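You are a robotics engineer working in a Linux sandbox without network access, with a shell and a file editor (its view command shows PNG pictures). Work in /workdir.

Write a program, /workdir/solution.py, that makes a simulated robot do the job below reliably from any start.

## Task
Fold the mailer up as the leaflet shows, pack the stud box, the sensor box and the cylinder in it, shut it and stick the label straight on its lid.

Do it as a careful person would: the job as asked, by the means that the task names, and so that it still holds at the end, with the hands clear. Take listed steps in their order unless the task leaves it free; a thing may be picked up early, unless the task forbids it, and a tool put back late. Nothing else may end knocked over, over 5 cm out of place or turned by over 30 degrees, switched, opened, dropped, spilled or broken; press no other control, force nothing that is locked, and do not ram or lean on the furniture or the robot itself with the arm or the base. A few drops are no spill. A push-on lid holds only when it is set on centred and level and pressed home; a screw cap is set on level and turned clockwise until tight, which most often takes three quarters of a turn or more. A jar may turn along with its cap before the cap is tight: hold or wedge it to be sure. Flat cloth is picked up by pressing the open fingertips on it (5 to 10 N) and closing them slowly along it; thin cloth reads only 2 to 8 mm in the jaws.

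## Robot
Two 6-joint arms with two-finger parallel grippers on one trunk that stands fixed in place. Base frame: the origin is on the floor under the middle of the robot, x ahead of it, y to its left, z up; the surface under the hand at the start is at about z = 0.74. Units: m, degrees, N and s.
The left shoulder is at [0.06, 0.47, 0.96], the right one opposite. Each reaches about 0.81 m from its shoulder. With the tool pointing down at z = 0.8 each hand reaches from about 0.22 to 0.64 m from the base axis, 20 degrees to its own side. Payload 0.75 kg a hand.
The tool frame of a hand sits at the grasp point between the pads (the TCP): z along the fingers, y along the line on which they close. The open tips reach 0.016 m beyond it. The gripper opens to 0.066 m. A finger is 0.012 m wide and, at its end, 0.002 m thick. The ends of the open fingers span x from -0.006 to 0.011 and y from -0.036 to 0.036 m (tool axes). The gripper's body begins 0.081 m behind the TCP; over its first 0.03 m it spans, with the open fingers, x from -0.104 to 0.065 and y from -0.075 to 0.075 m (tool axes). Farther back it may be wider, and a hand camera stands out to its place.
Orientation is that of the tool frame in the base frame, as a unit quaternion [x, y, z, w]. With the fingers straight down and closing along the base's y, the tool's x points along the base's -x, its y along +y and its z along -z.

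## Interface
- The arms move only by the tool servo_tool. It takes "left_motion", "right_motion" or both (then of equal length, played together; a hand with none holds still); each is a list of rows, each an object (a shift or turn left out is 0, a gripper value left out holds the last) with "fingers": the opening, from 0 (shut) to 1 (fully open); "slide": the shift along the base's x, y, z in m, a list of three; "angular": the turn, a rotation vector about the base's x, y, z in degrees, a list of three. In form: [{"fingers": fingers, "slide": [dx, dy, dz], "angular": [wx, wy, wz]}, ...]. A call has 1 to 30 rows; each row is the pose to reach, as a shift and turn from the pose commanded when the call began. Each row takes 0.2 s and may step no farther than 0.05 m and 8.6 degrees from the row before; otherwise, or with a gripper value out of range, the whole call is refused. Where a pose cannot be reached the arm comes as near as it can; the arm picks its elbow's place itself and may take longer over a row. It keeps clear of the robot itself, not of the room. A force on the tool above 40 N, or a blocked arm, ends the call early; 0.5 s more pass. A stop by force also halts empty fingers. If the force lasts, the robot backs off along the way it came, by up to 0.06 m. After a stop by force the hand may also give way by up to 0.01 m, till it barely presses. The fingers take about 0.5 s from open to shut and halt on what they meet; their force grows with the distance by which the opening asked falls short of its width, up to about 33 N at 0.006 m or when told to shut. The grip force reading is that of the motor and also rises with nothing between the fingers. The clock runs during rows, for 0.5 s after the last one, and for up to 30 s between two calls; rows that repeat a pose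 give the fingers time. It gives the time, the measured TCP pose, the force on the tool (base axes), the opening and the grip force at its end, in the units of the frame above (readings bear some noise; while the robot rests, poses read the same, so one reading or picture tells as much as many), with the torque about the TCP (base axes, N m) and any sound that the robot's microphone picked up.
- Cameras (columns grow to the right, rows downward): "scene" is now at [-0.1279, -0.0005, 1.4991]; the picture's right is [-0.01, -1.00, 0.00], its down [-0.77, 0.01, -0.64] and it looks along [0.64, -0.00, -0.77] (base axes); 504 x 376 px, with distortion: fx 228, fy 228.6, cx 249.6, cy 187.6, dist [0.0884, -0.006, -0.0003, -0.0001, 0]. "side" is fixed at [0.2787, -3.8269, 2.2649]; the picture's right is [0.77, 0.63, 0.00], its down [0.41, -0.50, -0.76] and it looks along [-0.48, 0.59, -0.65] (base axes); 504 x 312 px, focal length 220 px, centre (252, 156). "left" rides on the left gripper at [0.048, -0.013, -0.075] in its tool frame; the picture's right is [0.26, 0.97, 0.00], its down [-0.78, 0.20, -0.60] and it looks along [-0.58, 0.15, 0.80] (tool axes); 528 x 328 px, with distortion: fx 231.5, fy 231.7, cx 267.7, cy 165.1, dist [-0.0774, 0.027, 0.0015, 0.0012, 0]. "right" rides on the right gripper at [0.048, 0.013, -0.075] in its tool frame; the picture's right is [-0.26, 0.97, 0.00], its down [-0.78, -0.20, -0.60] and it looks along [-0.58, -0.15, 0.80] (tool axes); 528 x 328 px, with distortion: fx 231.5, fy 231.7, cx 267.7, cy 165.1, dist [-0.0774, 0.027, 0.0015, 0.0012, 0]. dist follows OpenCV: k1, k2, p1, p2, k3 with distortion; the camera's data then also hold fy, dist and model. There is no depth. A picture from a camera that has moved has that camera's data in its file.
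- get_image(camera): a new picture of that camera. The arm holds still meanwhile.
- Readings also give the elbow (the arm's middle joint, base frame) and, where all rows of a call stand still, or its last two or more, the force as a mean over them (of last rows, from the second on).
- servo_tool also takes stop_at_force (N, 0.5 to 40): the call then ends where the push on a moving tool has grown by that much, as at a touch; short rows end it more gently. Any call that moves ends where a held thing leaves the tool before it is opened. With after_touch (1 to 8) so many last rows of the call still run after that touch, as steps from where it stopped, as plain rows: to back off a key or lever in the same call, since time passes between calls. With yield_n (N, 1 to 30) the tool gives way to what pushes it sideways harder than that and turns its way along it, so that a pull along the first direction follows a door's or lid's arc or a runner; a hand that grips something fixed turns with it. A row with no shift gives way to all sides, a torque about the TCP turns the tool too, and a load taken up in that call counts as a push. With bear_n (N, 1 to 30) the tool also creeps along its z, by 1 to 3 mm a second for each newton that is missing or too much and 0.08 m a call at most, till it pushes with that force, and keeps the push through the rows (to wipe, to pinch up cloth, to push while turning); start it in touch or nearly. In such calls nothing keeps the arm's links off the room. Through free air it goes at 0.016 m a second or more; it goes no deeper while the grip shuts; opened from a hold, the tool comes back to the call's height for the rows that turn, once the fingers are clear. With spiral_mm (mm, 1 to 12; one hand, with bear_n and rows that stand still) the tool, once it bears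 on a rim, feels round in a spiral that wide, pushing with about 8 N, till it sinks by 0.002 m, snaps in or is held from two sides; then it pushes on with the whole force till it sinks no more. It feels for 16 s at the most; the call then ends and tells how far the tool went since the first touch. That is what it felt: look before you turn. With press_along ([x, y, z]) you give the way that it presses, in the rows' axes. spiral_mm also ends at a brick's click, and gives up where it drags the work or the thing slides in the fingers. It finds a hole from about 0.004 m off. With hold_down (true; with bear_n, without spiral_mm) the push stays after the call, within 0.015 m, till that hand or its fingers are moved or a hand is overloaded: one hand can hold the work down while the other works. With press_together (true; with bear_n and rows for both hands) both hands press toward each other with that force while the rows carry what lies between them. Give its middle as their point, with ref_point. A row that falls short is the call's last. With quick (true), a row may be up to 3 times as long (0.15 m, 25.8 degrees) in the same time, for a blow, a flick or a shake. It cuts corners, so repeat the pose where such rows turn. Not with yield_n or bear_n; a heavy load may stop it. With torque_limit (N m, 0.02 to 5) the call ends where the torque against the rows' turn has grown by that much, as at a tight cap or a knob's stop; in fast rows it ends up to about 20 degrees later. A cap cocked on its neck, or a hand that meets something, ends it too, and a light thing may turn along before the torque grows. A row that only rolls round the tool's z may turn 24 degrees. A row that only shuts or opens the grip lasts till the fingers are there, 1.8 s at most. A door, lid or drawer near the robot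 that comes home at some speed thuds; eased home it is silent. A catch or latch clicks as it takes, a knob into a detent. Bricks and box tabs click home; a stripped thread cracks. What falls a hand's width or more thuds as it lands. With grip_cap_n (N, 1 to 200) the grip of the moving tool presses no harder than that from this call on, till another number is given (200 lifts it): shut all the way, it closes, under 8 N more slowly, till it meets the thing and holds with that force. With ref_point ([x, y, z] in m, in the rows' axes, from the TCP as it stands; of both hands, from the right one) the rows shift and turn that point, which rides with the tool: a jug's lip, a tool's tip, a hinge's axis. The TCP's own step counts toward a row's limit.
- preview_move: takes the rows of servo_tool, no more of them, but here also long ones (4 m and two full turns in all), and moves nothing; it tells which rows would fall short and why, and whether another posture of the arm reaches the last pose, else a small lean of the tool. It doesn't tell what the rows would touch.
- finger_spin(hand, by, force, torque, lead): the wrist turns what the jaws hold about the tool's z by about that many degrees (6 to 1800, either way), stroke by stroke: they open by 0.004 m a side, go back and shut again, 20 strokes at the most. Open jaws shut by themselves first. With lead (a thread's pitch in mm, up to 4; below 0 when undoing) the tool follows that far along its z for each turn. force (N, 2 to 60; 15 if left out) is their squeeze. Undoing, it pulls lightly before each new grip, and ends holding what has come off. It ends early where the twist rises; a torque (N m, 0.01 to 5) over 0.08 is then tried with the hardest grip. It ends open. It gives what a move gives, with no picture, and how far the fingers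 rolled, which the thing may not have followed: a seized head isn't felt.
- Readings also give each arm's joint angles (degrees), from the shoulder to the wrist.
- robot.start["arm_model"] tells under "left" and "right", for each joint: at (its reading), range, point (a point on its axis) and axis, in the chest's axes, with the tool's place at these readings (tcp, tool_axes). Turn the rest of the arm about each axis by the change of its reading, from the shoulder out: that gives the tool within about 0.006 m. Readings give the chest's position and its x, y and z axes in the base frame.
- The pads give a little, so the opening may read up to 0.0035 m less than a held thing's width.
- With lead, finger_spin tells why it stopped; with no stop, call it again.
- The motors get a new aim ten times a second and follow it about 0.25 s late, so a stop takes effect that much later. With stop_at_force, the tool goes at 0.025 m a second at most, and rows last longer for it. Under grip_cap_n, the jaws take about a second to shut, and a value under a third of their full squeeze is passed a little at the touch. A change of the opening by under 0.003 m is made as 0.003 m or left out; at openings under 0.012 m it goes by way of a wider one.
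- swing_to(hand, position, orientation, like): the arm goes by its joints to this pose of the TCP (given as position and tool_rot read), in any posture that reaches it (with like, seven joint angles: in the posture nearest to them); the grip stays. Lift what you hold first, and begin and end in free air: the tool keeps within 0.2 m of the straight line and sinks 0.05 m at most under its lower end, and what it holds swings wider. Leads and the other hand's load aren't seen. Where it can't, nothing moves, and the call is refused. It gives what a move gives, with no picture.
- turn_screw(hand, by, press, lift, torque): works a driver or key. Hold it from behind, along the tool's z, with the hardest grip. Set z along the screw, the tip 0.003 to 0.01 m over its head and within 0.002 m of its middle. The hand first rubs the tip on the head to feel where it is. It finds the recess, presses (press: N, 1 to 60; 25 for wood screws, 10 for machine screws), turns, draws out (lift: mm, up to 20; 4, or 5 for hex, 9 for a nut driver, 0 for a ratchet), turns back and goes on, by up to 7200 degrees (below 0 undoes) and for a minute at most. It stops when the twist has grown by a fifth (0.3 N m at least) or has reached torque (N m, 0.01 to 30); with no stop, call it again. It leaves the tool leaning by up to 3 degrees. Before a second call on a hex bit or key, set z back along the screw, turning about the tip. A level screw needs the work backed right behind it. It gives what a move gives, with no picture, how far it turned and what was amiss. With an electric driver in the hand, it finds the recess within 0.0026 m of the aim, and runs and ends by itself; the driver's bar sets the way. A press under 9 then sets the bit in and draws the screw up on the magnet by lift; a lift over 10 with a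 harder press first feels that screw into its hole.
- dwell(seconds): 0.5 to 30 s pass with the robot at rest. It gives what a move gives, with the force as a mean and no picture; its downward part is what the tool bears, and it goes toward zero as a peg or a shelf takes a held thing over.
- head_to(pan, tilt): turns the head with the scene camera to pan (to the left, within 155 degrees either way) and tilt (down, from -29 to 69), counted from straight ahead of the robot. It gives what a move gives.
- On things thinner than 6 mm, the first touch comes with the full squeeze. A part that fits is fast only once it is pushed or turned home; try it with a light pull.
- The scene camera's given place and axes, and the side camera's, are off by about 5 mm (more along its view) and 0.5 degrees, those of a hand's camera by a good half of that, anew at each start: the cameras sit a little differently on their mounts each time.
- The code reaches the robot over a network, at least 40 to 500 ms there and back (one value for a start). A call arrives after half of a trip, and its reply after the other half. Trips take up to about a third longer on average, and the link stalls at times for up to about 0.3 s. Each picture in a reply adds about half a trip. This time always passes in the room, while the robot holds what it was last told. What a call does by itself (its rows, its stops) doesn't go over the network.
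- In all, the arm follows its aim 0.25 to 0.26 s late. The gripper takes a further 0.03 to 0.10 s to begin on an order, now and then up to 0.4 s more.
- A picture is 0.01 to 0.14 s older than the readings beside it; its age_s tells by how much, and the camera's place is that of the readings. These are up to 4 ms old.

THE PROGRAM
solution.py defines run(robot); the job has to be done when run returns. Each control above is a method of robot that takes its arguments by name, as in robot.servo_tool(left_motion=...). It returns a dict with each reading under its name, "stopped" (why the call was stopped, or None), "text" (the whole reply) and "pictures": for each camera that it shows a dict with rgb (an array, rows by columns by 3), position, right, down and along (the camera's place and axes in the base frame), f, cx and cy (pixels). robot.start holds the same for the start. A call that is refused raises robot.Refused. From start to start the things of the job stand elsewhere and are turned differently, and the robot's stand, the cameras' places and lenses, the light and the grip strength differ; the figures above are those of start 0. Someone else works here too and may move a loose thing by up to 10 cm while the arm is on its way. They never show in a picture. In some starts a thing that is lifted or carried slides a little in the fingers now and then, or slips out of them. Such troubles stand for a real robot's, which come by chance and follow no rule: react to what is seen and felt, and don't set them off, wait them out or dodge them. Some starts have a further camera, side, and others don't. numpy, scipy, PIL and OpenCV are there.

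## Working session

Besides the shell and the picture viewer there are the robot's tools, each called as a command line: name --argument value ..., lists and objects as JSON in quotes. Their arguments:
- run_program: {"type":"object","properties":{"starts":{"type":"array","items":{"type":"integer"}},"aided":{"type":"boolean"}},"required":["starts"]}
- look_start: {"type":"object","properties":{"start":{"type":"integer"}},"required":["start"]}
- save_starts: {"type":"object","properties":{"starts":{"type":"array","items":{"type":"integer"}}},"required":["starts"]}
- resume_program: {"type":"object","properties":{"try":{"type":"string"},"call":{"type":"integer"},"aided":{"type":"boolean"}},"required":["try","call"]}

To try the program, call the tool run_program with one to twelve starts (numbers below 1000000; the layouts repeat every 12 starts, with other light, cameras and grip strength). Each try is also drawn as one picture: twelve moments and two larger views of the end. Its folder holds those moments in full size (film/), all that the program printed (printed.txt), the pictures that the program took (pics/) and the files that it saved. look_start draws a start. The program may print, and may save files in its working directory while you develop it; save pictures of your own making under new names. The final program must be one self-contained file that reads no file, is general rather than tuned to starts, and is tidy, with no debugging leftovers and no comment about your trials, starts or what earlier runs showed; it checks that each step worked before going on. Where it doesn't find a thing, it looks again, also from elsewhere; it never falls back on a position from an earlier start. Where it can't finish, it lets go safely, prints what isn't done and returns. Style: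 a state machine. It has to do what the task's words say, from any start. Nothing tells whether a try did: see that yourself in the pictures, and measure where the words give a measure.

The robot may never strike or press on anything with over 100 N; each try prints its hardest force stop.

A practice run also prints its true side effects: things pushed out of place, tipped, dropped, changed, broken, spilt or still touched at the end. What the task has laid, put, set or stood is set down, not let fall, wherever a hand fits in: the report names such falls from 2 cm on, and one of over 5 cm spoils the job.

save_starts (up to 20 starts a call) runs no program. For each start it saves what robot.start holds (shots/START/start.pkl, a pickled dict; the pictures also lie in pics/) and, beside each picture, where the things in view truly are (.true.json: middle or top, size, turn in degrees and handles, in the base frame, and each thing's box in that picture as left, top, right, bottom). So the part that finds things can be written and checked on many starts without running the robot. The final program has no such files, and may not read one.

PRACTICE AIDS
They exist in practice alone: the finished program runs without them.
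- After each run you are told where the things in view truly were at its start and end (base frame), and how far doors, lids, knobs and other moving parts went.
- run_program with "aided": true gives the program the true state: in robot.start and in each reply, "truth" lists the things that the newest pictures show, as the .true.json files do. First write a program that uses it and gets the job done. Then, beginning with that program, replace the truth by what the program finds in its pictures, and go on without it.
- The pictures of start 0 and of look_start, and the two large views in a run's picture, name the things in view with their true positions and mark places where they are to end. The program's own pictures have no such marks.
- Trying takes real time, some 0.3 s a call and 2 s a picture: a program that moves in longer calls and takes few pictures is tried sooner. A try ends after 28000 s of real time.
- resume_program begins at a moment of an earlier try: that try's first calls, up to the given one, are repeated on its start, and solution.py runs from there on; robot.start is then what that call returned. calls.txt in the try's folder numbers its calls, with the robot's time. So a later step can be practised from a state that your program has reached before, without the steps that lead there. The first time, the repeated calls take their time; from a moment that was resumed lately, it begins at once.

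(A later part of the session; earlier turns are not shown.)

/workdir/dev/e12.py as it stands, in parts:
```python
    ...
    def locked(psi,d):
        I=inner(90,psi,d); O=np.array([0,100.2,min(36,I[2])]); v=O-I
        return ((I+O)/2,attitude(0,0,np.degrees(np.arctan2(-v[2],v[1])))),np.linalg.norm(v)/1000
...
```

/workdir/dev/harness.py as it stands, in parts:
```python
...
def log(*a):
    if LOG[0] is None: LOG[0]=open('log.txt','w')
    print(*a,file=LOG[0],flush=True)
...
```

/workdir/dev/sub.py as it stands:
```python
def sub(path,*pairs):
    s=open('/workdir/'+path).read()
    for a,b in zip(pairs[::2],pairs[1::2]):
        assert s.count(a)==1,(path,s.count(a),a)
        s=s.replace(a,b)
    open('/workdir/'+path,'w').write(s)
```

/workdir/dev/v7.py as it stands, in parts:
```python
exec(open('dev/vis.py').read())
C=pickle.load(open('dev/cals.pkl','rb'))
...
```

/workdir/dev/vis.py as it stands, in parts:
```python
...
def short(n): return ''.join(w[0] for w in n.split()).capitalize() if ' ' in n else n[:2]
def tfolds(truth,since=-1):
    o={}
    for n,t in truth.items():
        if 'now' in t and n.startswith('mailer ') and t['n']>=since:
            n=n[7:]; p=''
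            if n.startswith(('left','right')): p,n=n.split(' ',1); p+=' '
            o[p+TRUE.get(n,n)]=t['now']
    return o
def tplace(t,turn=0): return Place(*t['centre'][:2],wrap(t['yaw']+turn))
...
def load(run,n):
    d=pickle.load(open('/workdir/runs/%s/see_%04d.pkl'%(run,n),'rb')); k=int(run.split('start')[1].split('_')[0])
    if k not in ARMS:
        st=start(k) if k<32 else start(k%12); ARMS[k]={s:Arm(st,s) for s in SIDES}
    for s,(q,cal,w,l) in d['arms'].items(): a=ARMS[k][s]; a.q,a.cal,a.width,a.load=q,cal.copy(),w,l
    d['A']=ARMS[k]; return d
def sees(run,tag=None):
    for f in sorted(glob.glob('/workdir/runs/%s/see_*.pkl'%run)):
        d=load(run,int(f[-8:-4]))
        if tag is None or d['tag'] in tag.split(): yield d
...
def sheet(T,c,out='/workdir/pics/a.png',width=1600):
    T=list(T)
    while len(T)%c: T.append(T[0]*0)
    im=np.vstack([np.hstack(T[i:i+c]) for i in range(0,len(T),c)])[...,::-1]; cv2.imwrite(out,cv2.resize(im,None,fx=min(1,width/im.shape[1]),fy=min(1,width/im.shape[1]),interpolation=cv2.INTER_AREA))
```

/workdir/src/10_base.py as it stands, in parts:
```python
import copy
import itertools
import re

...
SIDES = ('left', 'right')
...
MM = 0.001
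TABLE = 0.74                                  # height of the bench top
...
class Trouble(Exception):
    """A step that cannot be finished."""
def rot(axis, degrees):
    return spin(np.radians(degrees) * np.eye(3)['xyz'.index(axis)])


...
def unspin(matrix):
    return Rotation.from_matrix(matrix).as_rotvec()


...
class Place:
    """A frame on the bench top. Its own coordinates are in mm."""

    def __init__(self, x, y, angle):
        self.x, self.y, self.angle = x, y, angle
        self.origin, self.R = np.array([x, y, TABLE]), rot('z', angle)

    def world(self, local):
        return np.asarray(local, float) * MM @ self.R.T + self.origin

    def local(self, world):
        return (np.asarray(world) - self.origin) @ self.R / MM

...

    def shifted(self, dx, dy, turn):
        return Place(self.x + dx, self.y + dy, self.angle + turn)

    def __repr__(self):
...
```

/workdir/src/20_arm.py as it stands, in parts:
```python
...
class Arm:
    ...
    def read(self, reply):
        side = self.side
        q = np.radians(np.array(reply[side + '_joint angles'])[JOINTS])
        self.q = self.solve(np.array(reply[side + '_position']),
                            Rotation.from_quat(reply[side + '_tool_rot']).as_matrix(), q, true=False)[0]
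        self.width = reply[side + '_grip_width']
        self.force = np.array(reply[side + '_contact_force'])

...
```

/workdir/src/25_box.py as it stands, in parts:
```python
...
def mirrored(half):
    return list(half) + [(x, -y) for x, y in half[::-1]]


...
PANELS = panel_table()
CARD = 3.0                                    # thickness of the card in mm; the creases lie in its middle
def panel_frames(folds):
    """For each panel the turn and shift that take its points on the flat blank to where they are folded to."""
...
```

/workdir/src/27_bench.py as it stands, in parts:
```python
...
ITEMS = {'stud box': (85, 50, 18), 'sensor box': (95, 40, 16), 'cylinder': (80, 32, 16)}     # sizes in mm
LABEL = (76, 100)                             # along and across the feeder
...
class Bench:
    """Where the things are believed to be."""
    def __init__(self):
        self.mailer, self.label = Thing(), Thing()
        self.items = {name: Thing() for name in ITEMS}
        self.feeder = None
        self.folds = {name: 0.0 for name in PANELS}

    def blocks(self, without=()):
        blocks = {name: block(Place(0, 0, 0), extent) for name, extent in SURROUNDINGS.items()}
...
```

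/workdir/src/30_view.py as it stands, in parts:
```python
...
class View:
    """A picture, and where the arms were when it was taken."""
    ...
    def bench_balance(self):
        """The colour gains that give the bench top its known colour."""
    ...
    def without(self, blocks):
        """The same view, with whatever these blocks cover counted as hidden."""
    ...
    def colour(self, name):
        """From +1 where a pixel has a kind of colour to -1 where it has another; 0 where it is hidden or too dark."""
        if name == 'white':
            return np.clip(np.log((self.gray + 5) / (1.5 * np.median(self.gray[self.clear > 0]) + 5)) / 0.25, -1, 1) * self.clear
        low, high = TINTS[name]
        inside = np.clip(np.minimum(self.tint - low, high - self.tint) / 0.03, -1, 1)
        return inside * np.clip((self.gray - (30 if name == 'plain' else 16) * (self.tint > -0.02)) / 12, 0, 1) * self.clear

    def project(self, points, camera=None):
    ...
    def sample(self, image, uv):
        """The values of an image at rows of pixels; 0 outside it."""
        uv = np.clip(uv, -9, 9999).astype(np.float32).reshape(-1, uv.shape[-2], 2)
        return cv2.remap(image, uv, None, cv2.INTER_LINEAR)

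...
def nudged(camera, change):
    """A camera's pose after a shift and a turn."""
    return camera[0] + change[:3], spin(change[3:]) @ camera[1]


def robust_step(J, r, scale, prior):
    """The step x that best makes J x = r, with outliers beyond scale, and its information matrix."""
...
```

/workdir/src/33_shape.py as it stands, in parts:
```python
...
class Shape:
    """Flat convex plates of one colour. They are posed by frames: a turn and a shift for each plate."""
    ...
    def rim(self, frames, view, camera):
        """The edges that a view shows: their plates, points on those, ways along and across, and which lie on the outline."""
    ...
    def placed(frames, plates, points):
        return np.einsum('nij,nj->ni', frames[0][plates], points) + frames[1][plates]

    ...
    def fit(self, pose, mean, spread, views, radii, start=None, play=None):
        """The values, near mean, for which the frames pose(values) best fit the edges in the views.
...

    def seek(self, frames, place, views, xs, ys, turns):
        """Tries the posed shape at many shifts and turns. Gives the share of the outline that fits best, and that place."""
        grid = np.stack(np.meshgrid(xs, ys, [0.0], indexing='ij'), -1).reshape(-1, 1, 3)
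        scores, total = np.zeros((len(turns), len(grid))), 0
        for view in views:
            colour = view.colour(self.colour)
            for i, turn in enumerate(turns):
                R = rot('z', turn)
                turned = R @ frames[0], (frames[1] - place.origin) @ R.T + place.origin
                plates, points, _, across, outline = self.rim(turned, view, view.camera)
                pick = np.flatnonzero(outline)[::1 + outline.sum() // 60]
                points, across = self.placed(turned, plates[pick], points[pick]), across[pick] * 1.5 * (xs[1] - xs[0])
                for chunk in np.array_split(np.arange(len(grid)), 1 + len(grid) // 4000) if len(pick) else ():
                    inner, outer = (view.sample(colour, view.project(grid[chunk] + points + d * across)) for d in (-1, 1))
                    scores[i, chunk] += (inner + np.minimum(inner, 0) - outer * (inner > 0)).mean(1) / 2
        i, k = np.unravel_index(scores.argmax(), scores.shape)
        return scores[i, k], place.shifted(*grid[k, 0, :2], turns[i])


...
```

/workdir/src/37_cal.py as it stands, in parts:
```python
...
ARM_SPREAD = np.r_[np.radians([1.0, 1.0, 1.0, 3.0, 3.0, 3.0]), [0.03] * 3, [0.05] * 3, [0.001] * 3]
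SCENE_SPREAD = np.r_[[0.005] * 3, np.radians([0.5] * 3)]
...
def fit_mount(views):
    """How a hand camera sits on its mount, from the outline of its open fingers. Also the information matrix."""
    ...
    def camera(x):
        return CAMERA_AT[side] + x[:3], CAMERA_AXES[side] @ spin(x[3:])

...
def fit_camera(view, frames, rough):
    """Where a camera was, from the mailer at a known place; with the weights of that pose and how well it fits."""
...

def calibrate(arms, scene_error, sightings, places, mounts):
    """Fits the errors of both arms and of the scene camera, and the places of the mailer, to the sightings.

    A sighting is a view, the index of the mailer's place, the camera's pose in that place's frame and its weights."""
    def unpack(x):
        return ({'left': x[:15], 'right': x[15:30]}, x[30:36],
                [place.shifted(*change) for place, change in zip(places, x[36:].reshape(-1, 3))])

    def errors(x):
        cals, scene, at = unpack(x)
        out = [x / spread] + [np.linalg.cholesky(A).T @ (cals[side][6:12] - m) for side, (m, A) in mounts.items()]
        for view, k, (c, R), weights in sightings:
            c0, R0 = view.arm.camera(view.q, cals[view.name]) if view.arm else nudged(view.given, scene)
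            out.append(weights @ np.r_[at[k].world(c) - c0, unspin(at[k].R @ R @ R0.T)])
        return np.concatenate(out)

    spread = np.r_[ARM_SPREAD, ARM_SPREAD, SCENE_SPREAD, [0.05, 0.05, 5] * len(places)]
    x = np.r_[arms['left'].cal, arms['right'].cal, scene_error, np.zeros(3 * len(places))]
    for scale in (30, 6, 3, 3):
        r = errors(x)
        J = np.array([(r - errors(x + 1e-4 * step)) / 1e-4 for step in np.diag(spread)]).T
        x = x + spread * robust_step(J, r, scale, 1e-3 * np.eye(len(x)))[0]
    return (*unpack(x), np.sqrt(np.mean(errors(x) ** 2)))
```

```bash
cd /workdir; python3 - <<'E'
exec(open('/workdir/dev/sub.py').read())
sub('src/30_view.py',"""            return np.clip(np.log((self.gray + 5) / (1.5 * np.median(self.gray[self.clear > 0]) + 5)) / 0.25, -1, 1) * self.clear
""","""            shade = np.log(self.gray + 8)
            return np.clip((shade - cv2.blur(shade, (25, 25)) - 0.1) / 0.15, -1, 1) * self.clear
""")
sub('src/10_base.py',"""    def __init__(self, x, y, angle):
        self.x, self.y, self.angle = x, y, angle
        self.origin, self.R = np.array([x, y, TABLE]), rot('z', angle)""","""    def __init__(self, x, y, angle, rise=0.0):
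        self.x, self.y, self.angle, self.rise = x, y, angle, rise
        self.origin, self.R = np.array([x, y, TABLE + rise]), rot('z', angle)""",
"""    def shifted(self, dx, dy, turn):
        return Place(self.x + dx, self.y + dy, self.angle + turn)
""","""    def shifted(self, dx, dy, turn, dz=0.0):
        return Place(self.x + dx, self.y + dy, self.angle + turn, self.rise + dz)

    def near(self, other, distance, turn):
        return np.hypot(self.x - other.x, self.y - other.y) < distance * MM and abs(self.angle - other.angle) < turn
""")
s=open('src/33_shape.py').read()
a=s.index("    def seek("); s=s[:a]+'''    def seek(self, pose, place, views, reach, step, turns):
        """Tries the frames pose(place) at all shifts within reach (mm along x and y) and at several turns.

        Gives the share of the outline that fits at the best place, and that place."""
        xs, ys = (np.arange(-(r // step), r // step + 1) * step * MM for r in reach)
        shifts = np.stack(np.meshgrid(xs, ys, [0.0]), -1).reshape(-1, 1, 3)
        scores, shown = np.zeros((2, len(turns), len(shifts)))
        for view in views:
            size = 2 * int(4 * MM * view.lens[0] / np.linalg.norm(place.origin - view.camera[0])) + 1
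            colour = cv2.morphologyEx(view.colour(self.colour), cv2.MORPH_CLOSE, np.ones((size, size)))
            for i, turn in enumerate(turns):
                frames = pose(place.shifted(0, 0, turn))
                plates, points, _, across, outline = self.rim(frames, view, view.camera)
                pick = np.flatnonzero(outline)[::1 + outline.sum() // 60]
                points, across = self.placed(frames, plates[pick], points[pick]), across[pick] * 1.3 * step * MM
                if len(pick):
                    inner, outer = (view.project(shifts + points + d * across) for d in (-1, 1))
                    clear, inner, outer = view.sample(view.clear, outer), view.sample(colour, inner), view.sample(colour, outer)
                    scores[i] += (np.minimum(inner, -outer) * clear).mean(1)
                    shown[i] += clear.mean(1)
        scores /= shown + 0.2
        i, k = np.unravel_index(scores.argmax(), scores.shape)
        return scores[i, k], place.shifted(*shifts[k, 0, :2], turns[i])

    def refine(self, pose, place, views, radii, rise=0.0):
        """The place, near a given one, at which the frames pose(place) fit the views best."""
        change = self.fit(lambda x: pose(place.shifted(*x)), np.zeros(4), [0.01, 0.01, 5, rise + 1e-5], views, radii)[0]
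        return place.shifted(*change)


def rectangle(length, width):
    return mirrored([(-length / 2, width / 2), (length / 2, width / 2)])


class Cuboid(Shape):
    """A block that stands on the bench; with no height, a sheet."""

    def __init__(self, colour, length, width, height):
        faces = [(np.eye(3), [0, 0, height], length, width)]
        for s in (1, -1) if height else ():
            faces += [(rot('y', 90), [s * length / 2, 0, height / 2], height, width),
                      (rot('x', 90), [0, s * width / 2, height / 2], length, height)]
        super().__init__(colour, [rectangle(*face[2:]) for face in faces], 0, 6)
        self.turns, self.middles = (np.array([face[k] for face in faces]) for k in (0, 1))

    def at(self, place):
        return place.R @ self.turns, place.world(self.middles)


def mailer_frames(place, folds):
    R, t = map(np.array, zip(*panel_frames(folds).values()))
    return place.R @ R, place.world(t + R[:, :, 2] * CARD / 2)


SAMPLE_NOISE = 2.5                            # edge points err together, so each counts for less
CAMERA_PLAY = {name: [shift * MM] * 3 + [np.radians(turn)] * 3
               for name, shift, turn in (('scene', 1.5, 0.1), ('left', 1.5, 0.4), ('right', 1.5, 0.4))}
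MAILER = Shape('card', [panel[3] for panel in PANELS.values()], CARD, 8,
               lambda x, y: not (abs(y) > 229 and 15 < abs(x) < 45 or x < -119 and abs(y) < 13))
ITEM_SHAPES = {name: Cuboid('orange' if name == 'sensor box' else 'plain', *size) for name, size in ITEMS.items()}
LABEL_SHAPE = Cuboid('white', *LABEL, 0)
'''
open('src/33_shape.py','w').write(s)
sub('src/27_bench.py',"""        self.folds = {name: 0.0 for name in PANELS}
""","""        self.folds = {name: 0.0 for name in PANELS}
        self.locked = set()                   # folds that cannot change any more
""")
E
cat > src/45_eyes.py <<'E'


# ---------------------------------------------------------------- keeping track of the things

class Eyes:
    """Takes pictures and brings the bench's beliefs up to date."""

    def __init__(self, hands, bench):
        self.hands, self.bench = hands, bench
        self.balances, self.scene_error = {}, np.zeros(6)

    def shoot(self, name):
        picture = self.hands.robot.get_image(camera=name)['pictures'][name]
        if name not in self.balances:
            self.balances[name] = View(picture, self.hands.arms, name).bench_balance()
        view = View(picture, self.hands.arms, name, self.balances[name])
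        if name == 'scene':
            view.camera = nudged(view.given, self.scene_error)
        return view

    def posed(self, place):
        return mailer_frames(place, self.bench.folds)

    def find_blank(self, views):
        """Seeks the mailer all over the bench."""
        share, place = MAILER.seek(self.posed, Place(0.36, 0.08, 0), views, (180, 240), 8, np.arange(-72, 73, 4))
        if share < 0.35:
            raise Trouble('the mailer is not to be seen')
        return MAILER.refine(self.posed, place, views, (10, 6, 4, 3))

    def calibrate(self, views):
        """Finds the errors of the arms and cameras from many views of the mailer at rest."""
        arms, place = self.hands.arms, self.bench.mailer.place
        mounts = {side: fit_mount([view for view in views if view.name == side]) for side in SIDES}
        for rough in (True, False):
            sightings = []
            for view in views:
                (c, R), weights, match = fit_camera(view, self.posed(place), rough)
                sightings += [(view, (place.local(c), place.R.T @ R), weights)] * (match > 25)
            if min(sum(view.name == side for view, _, _ in sightings) for side in SIDES) < 3:
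                raise Trouble('the hand cameras do not see the mailer')
            cals, self.scene_error, place = fit_errors(arms, self.scene_error, sightings, place, mounts)
            for side in SIDES:
                arms[side].cal = cals[side].copy()
            for view in views:
                view.camera = view.arm.camera(view.q) if view.arm else nudged(view.given, self.scene_error)
        self.bench.mailer.place = place

    def see_mailer(self, expected):
        """Finds the mailer's place and folds; `expected` gives the folds that should just have changed."""
        bench, views = self.bench, [self.shoot(name) for name in ('scene', *SIDES)]
        colours = [view.colour('card') for view in views]

        def match(place, folds):
            frames = mailer_frames(place, folds)
            return sum(MAILER.match(frames, view, colour) for view, colour in zip(views, colours))

        guesses, before, hoped = [], dict(bench.folds), {**bench.folds, **expected}
        for folds in (hoped, before) if expected else (before,):
            pose = functools.partial(mailer_frames, folds=folds)
            found = MAILER.seek(pose, bench.mailer.place, views[:1], (120, 120), 6, np.arange(-40, 41, 4))[1]
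            for place, trust in ((bench.mailer.place, 12), (found, 0)):
                place = MAILER.refine(pose, place, views, (8, 5, 3))
                guesses.append((match(place, folds) + trust, place, folds))
        _, place, folds = max(guesses, key=lambda guess: guess[0])

        def doubt(name, angle):
            return min(abs(angle - hoped[name]), abs(angle - before[name]) + 8) / 12

        for steps in (np.arange(-45, 46, 5), np.arange(-18, 19, 3)):
            for name in [name for name in PANELS if name in expected and 'top' not in name]:
                tried = [{**folds, name: folds[name] + step} for step in steps]
                if name == 'back':
                    tried += [{**option, 'lid': folds['lid'] - step} for option, step in zip(tried, steps)]
                folds = max(tried, key=lambda option: match(place, option) - doubt(name, option[name]))
        loose = [name for name in PANELS if name in expected or abs(folds[name]) > 4 and name not in bench.locked]

        def unpack(x):
            return place.shifted(*x[:3]), {**folds, **dict(zip(loose, x[3:]))}

        x = MAILER.fit(lambda x: mailer_frames(*unpack(x)), [0, 0, 0] + [folds[name] for name in loose],
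                       [0.005, 0.005, 3] + [8 if name in expected else 3 for name in loose], views, (7, 4, 3, 2))[0]
        place, folds = unpack(x)
        if match(place, folds) < 25:
            raise Trouble('the mailer is not to be seen')
        bench.mailer.place = place
        bench.folds.update(folds)

    def find_item(self, name, views, around=None):
        """Seeks an item near a place or all over the bench. Gives its place, or None."""
        shape, others = ITEM_SHAPES[name], self.bench.blocks(without=[name, 'bench', 'deck', *PANELS])
        views = [view.without(others.values()) for view in views]
        if around:
            share, place = shape.seek(shape.at, around, views, (24, 24), 4, np.arange(-24, 25, 6))
        else:
            share, place = shape.seek(shape.at, Place(0.43, 0.25, 0), views, (260, 380), 5, np.arange(-90, 90, 10))
        if share < 0.3:
            return None
        return shape.refine(shape.at, place, views, (6, 4, 2, 2))

    def find_label(self, views, around, reach, rise=0.0):
        """Seeks the label at the height of a place and within reach of it. Gives its place, or None."""
        views = [view.without([self.bench.blocks()['leaflet']]) for view in views] if reach > 30 else views
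        share, place = LABEL_SHAPE.seek(LABEL_SHAPE.at, around, views, (reach, reach), 4, np.arange(-1, 1.01, 1 / 12) * min(reach, 60))
        return LABEL_SHAPE.refine(LABEL_SHAPE.at, place, views, (6, 4, 2, 2), rise) if share > 0.3 else None
E
python3 - <<'E'
exec(open('/workdir/dev/sub.py').read())
s=open('/workdir/src/37_cal.py').read(); a=s.index('def calibrate(')
s=s[:a]+'''def fit_errors(arms, scene_error, sightings, place, mounts):
    """Fits the errors of both arms and of the scene camera, and the mailer's place, to the sightings.

    A sighting is a view, its camera's pose in the mailer's frame, and the weights of that pose."""
    def unpack(x):
        return {'left': x[:15], 'right': x[15:30]}, x[30:36], place.shifted(*x[36:])

    def errors(x):
        cals, scene, at = unpack(x)
        out = [x / spread] + [np.linalg.cholesky(A).T @ (cals[side][6:12] - m) for side, (m, A) in mounts.items()]
        for view, (c, R), weights in sightings:
            c0, R0 = view.arm.camera(view.q, cals[view.name]) if view.arm else nudged(view.given, scene)
            out.append(weights @ np.r_[at.world(c) - c0, unspin(at.R @ R @ R0.T)])
        return np.concatenate(out)

    spread = np.r_[ARM_SPREAD, ARM_SPREAD, SCENE_SPREAD, 0.05, 0.05, 5]
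    x = np.r_[arms['left'].cal, arms['right'].cal, scene_error, 0, 0, 0]
    for scale in (30, 6, 3, 3):
        r = errors(x)
        J = np.array([(r - errors(x + 1e-4 * step)) / 1e-4 for step in np.diag(spread)]).T
        x = x + spread * robust_step(J, r, scale, 1e-3 * np.eye(len(x)))[0]
    return unpack(x)
'''
open('/workdir/src/37_cal.py','w').write(s)
sub('src/10_base.py',"import copy\n","import copy\nimport functools\n")
sub('dev/vis.py',"t['n']>=since","t.get('n',1e9)>=since")
E
cat >> dev/vis.py <<'E'
class Fake:
    """plays recorded pictures to Eyes"""
    def __init__(s): s.robot=s
    def set(s,d,cals=None):
        s.arms=d['A']; s.P={c:p for c,p,_ in d['views']}
        for k in SIDES: s.arms[k].cal=np.zeros(15) if cals is None else cals[k].copy()
    def get_image(s,camera): return {'pictures':{camera:s.P[camera]}}
def eyes_for(run):
    cals,se,bal,off=pickle.load(open('/workdir/dev/cals.pkl','rb'))[run]; H=Fake(); E=Eyes(H,Bench()); E.balances,E.scene_error=bal,se; return H,E,cals,off
E
cat > dev/v8.py <<'E'
exec(open('dev/vis.py').read())
import time
verbose=len(sys.argv)>2
for run in sys.argv[1].split(','):
    H,E,cals,off=eyes_for(run); B=E.bench; prev={n:0. for n in PANELS}; errs=[]; t0=time.time()
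    for d in sees(run,'mailer'):
        H.set(d,cals); t=d['truth']['mailer']; T=tplace(t,90).shifted(*off,0); tf=tfolds(d['truth'],d['n']-4)
        B.mailer.place=Place(*d['mailer']); exp={n:d['folds'][n] for n in d['extra']}
        for n in list(exp):
            if exp[n]==90 and ('outer' in n or 'top' in n or 'inner' in n or 'ear' in n and len(exp)==5) and tf.get(n.split()[0]+' outer',90)>80: B.locked.add(n); B.folds[n]={'top':83,'inner':97}.get(n.split()[-1],90); del exp[n]
        try: E.see_mailer(exp)
        except Trouble as e: print(d['n'],e); continue
        e=np.r_[T.local(B.mailer.place.origin)[:2],B.mailer.place.angle-T.angle]; errs.append(e); f=dict(B.folds)
        for s in SIDES:
            if s+' top' in tf and s+' inner' in tf: f[s+' inner']+=f[s+' top']-tf[s+' top']; f[s+' top']=tf[s+' top']
        bad=' '.join('%s%s=%.0f/%.0f'%('*'*(n in exp),short(n),f[n],tf[n]) for n in tf if abs(f[n]-tf[n])>5 or verbose and n in exp)
        if bad or np.abs(e).max()>2.6 or verbose: print('  ',d['n'],e,bad)
    print(run,'mean',np.mean(errs,0),'sd',np.std(errs,0),'%.1fs'%((time.time()-t0)/len(errs)))
E
export OMP_NUM_THREADS=1 OPENBLAS_NUM_THREADS=1; (python3 dev/v8.py 084_start3 v > /tmp/o1 2>&1 &) ; python3 dev/v8.py 084_start7 > /tmp/o2 2>&1; sleep 8; cat /tmp/o1 /tmp/o2
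```

```text
   62 [-0.4 -0.2  0.3] 
   78 [ 0.5  0.5 -0.6] 
   86 [ 1.3 -0.3  0.1] 
   100 [ 0.7 -1.2  0.1] *li=32/32
   119 [ 0.3 -0.4 -0.1] *ba=78/78 *Rbe=-5/-6 *Lbe=-4/-6
   135 [ 1.6 -0.  -0.1] 
   143 [ 1.4 -0.2 -0. ] 
   154 [1.7 0.9 0.5] *fr=41/42
   174 [-0.2  0.4  0.2] *Rfe=-17/-17 *Lfe=-17/-17
   182 [-0.2  0.3 -0.4] *fr=82/83
   191 [ 0.  -0.4 -0.2] *ba=66/68 *Rbe=83/80
   200 [ 0.5  0.1 -0.3] *fr=78/79 *Rfe=80/85
   213 [ 0.6  0.5 -0.2] *fr=78/79
   222 [1.3 0.  0.4] *ba=67/68 *Lbe=81/82
   231 [1.1 0.2 0.4] *fr=77/78 *Lfe=83/86
   245 [ 0.7 -0.3 -0.2] *Li=23/25 *Lt=4/4
   260 [ 0.5 -0.  -0.3] *Lo=43/44 *Li=15/14 *Lt=26/26
   266 [ 0.1 -0.5 -0.5] *fr=78/78 *Rfe=83/85
   276 [ 0.8 -0.6 -0.4] *fr=91/92 *Rfe=88/90
   283 [ 0.4 -0.  -0.5] *ba=67/68 *Rbe=81/80
   294 [ 0.2 -1.6  0.4] *ba=91/91 *Rbe=105/88
   318 [-0.3 -0.2  0.5] Rbe=105/87 *Lbe=81/90
   325 [ 0.  -0.1  0.3] *fr=87/88 *ba=91/91 Rbe=104/80
   334 [-0.6  0.5 -0.1] Lbe=80/90 Lfe=95/90
   348 [-0.6  0.   0. ] *Rt=1/1 *Ri=40/41 Lbe=81/90
   364 [-0.4  0.1  0.1] *Rt=28/28 *Ri=40/18 Lbe=81/90 Lfe=95/90
   407 [-0.7 -0.4 -0.2] *Rbe=110/90 Lbe=80/90
   416 [-1.   0.  -0.6] Rbe=108/90 Lbe=81/90 *li=-42/-43 Lfe=95/90
   470 [-0.4 -0.6 -0.5] Rbe=108/90 Lbe=81/90 *li=-46/-47 Lfe=95/90
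   483 [-0.7  0.4 -0.5] Rbe=107/90 Lbe=80/90
   495 [-0.  -0.4  0.2] Rfe=110/90 Rbe=106/90 Lbe=80/90 *li=-48/-47 *Lw=40/37 *Rw=40/37
   506 [-0.1 -0.4  0.2] Rfe=109/90 Rbe=106/90 Lbe=80/90 *Lw=96/96 Lfe=95/90 *Rw=96/96
   524 [-0.7 -0.1 -0.1] Rfe=109/90 Rbe=105/90 Lbe=79/90 *li=88/91 *fl=85/88
   580 [-1.1 -0.7 -0.6] *li=88/92 Lt=83/89
084_start3 mean [ 0.2 -0.1 -0.1] sd [0.7 0.5 0.3] 1.1s
   170 [-1.6 -2.8 -0.7] 
   197 [ 0.1 -0.8 -0.3] Rbe=85/80
   208 [ 0.7 -3.3 -0.2] 
   217 [ 0.6 -3.7 -0.2] 
   226 [ 0.7 -3.5 -0.3] 
   270 [-0.2 -3.  -1. ] *Rfe=79/90
   312 [-1.5 -3.1 -0.9] *Lbe=79/90
   319 [-2.3 -2.9 -0.6] 
   329 [-1.9 -1.2 -0.5] Lbe=79/90
   342 [-1.6 -0.9 -0.5] Lbe=79/90
   360 [-0.3 -0.7 -1. ] Lbe=79/90
   387 [-1.4 -0.7 -0.2] Lbe=79/90 *Rfe=97/90
   396 [-2.  -2.5 -0.3] Lbe=79/90
   446 [-0.8 -2.6 -1.2] Lbe=80/90 Lfe=95/90
   471 [-1.6 -2.2 -1.1] Rfe=95/90
   482 [ 0.1 -1.5 -0.3] *Rw=112/96 Lt=83/90 *Lw=103/96 Rfe=95/90
   500 [-2.  -1.5 -0.9] Rw=112/96 Lfe=96/90 Lw=103/95 *fl=83/88 Rfe=95/90
084_start7 mean [-0.3 -1.9 -0.6] sd [1.1 0.9 0.3] 1.1s
```

```bash
cd /workdir; wc -l src/*.py dev/harness.py
```

```text
    87 src/10_base.py
   276 src/20_arm.py
    48 src/25_box.py
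   112 src/27_bench.py
   114 src/30_view.py
   176 src/33_shape.py
    81 src/37_cal.py
     9 src/40_survey.py
   105 src/45_eyes.py
   123 src/50_hand.py
   214 src/60_fold.py
    43 src/65_pack.py
    82 src/70_shut.py
    52 src/75_label.py
   416 src/90_job.py
   152 dev/harness.py
  2090 total
```

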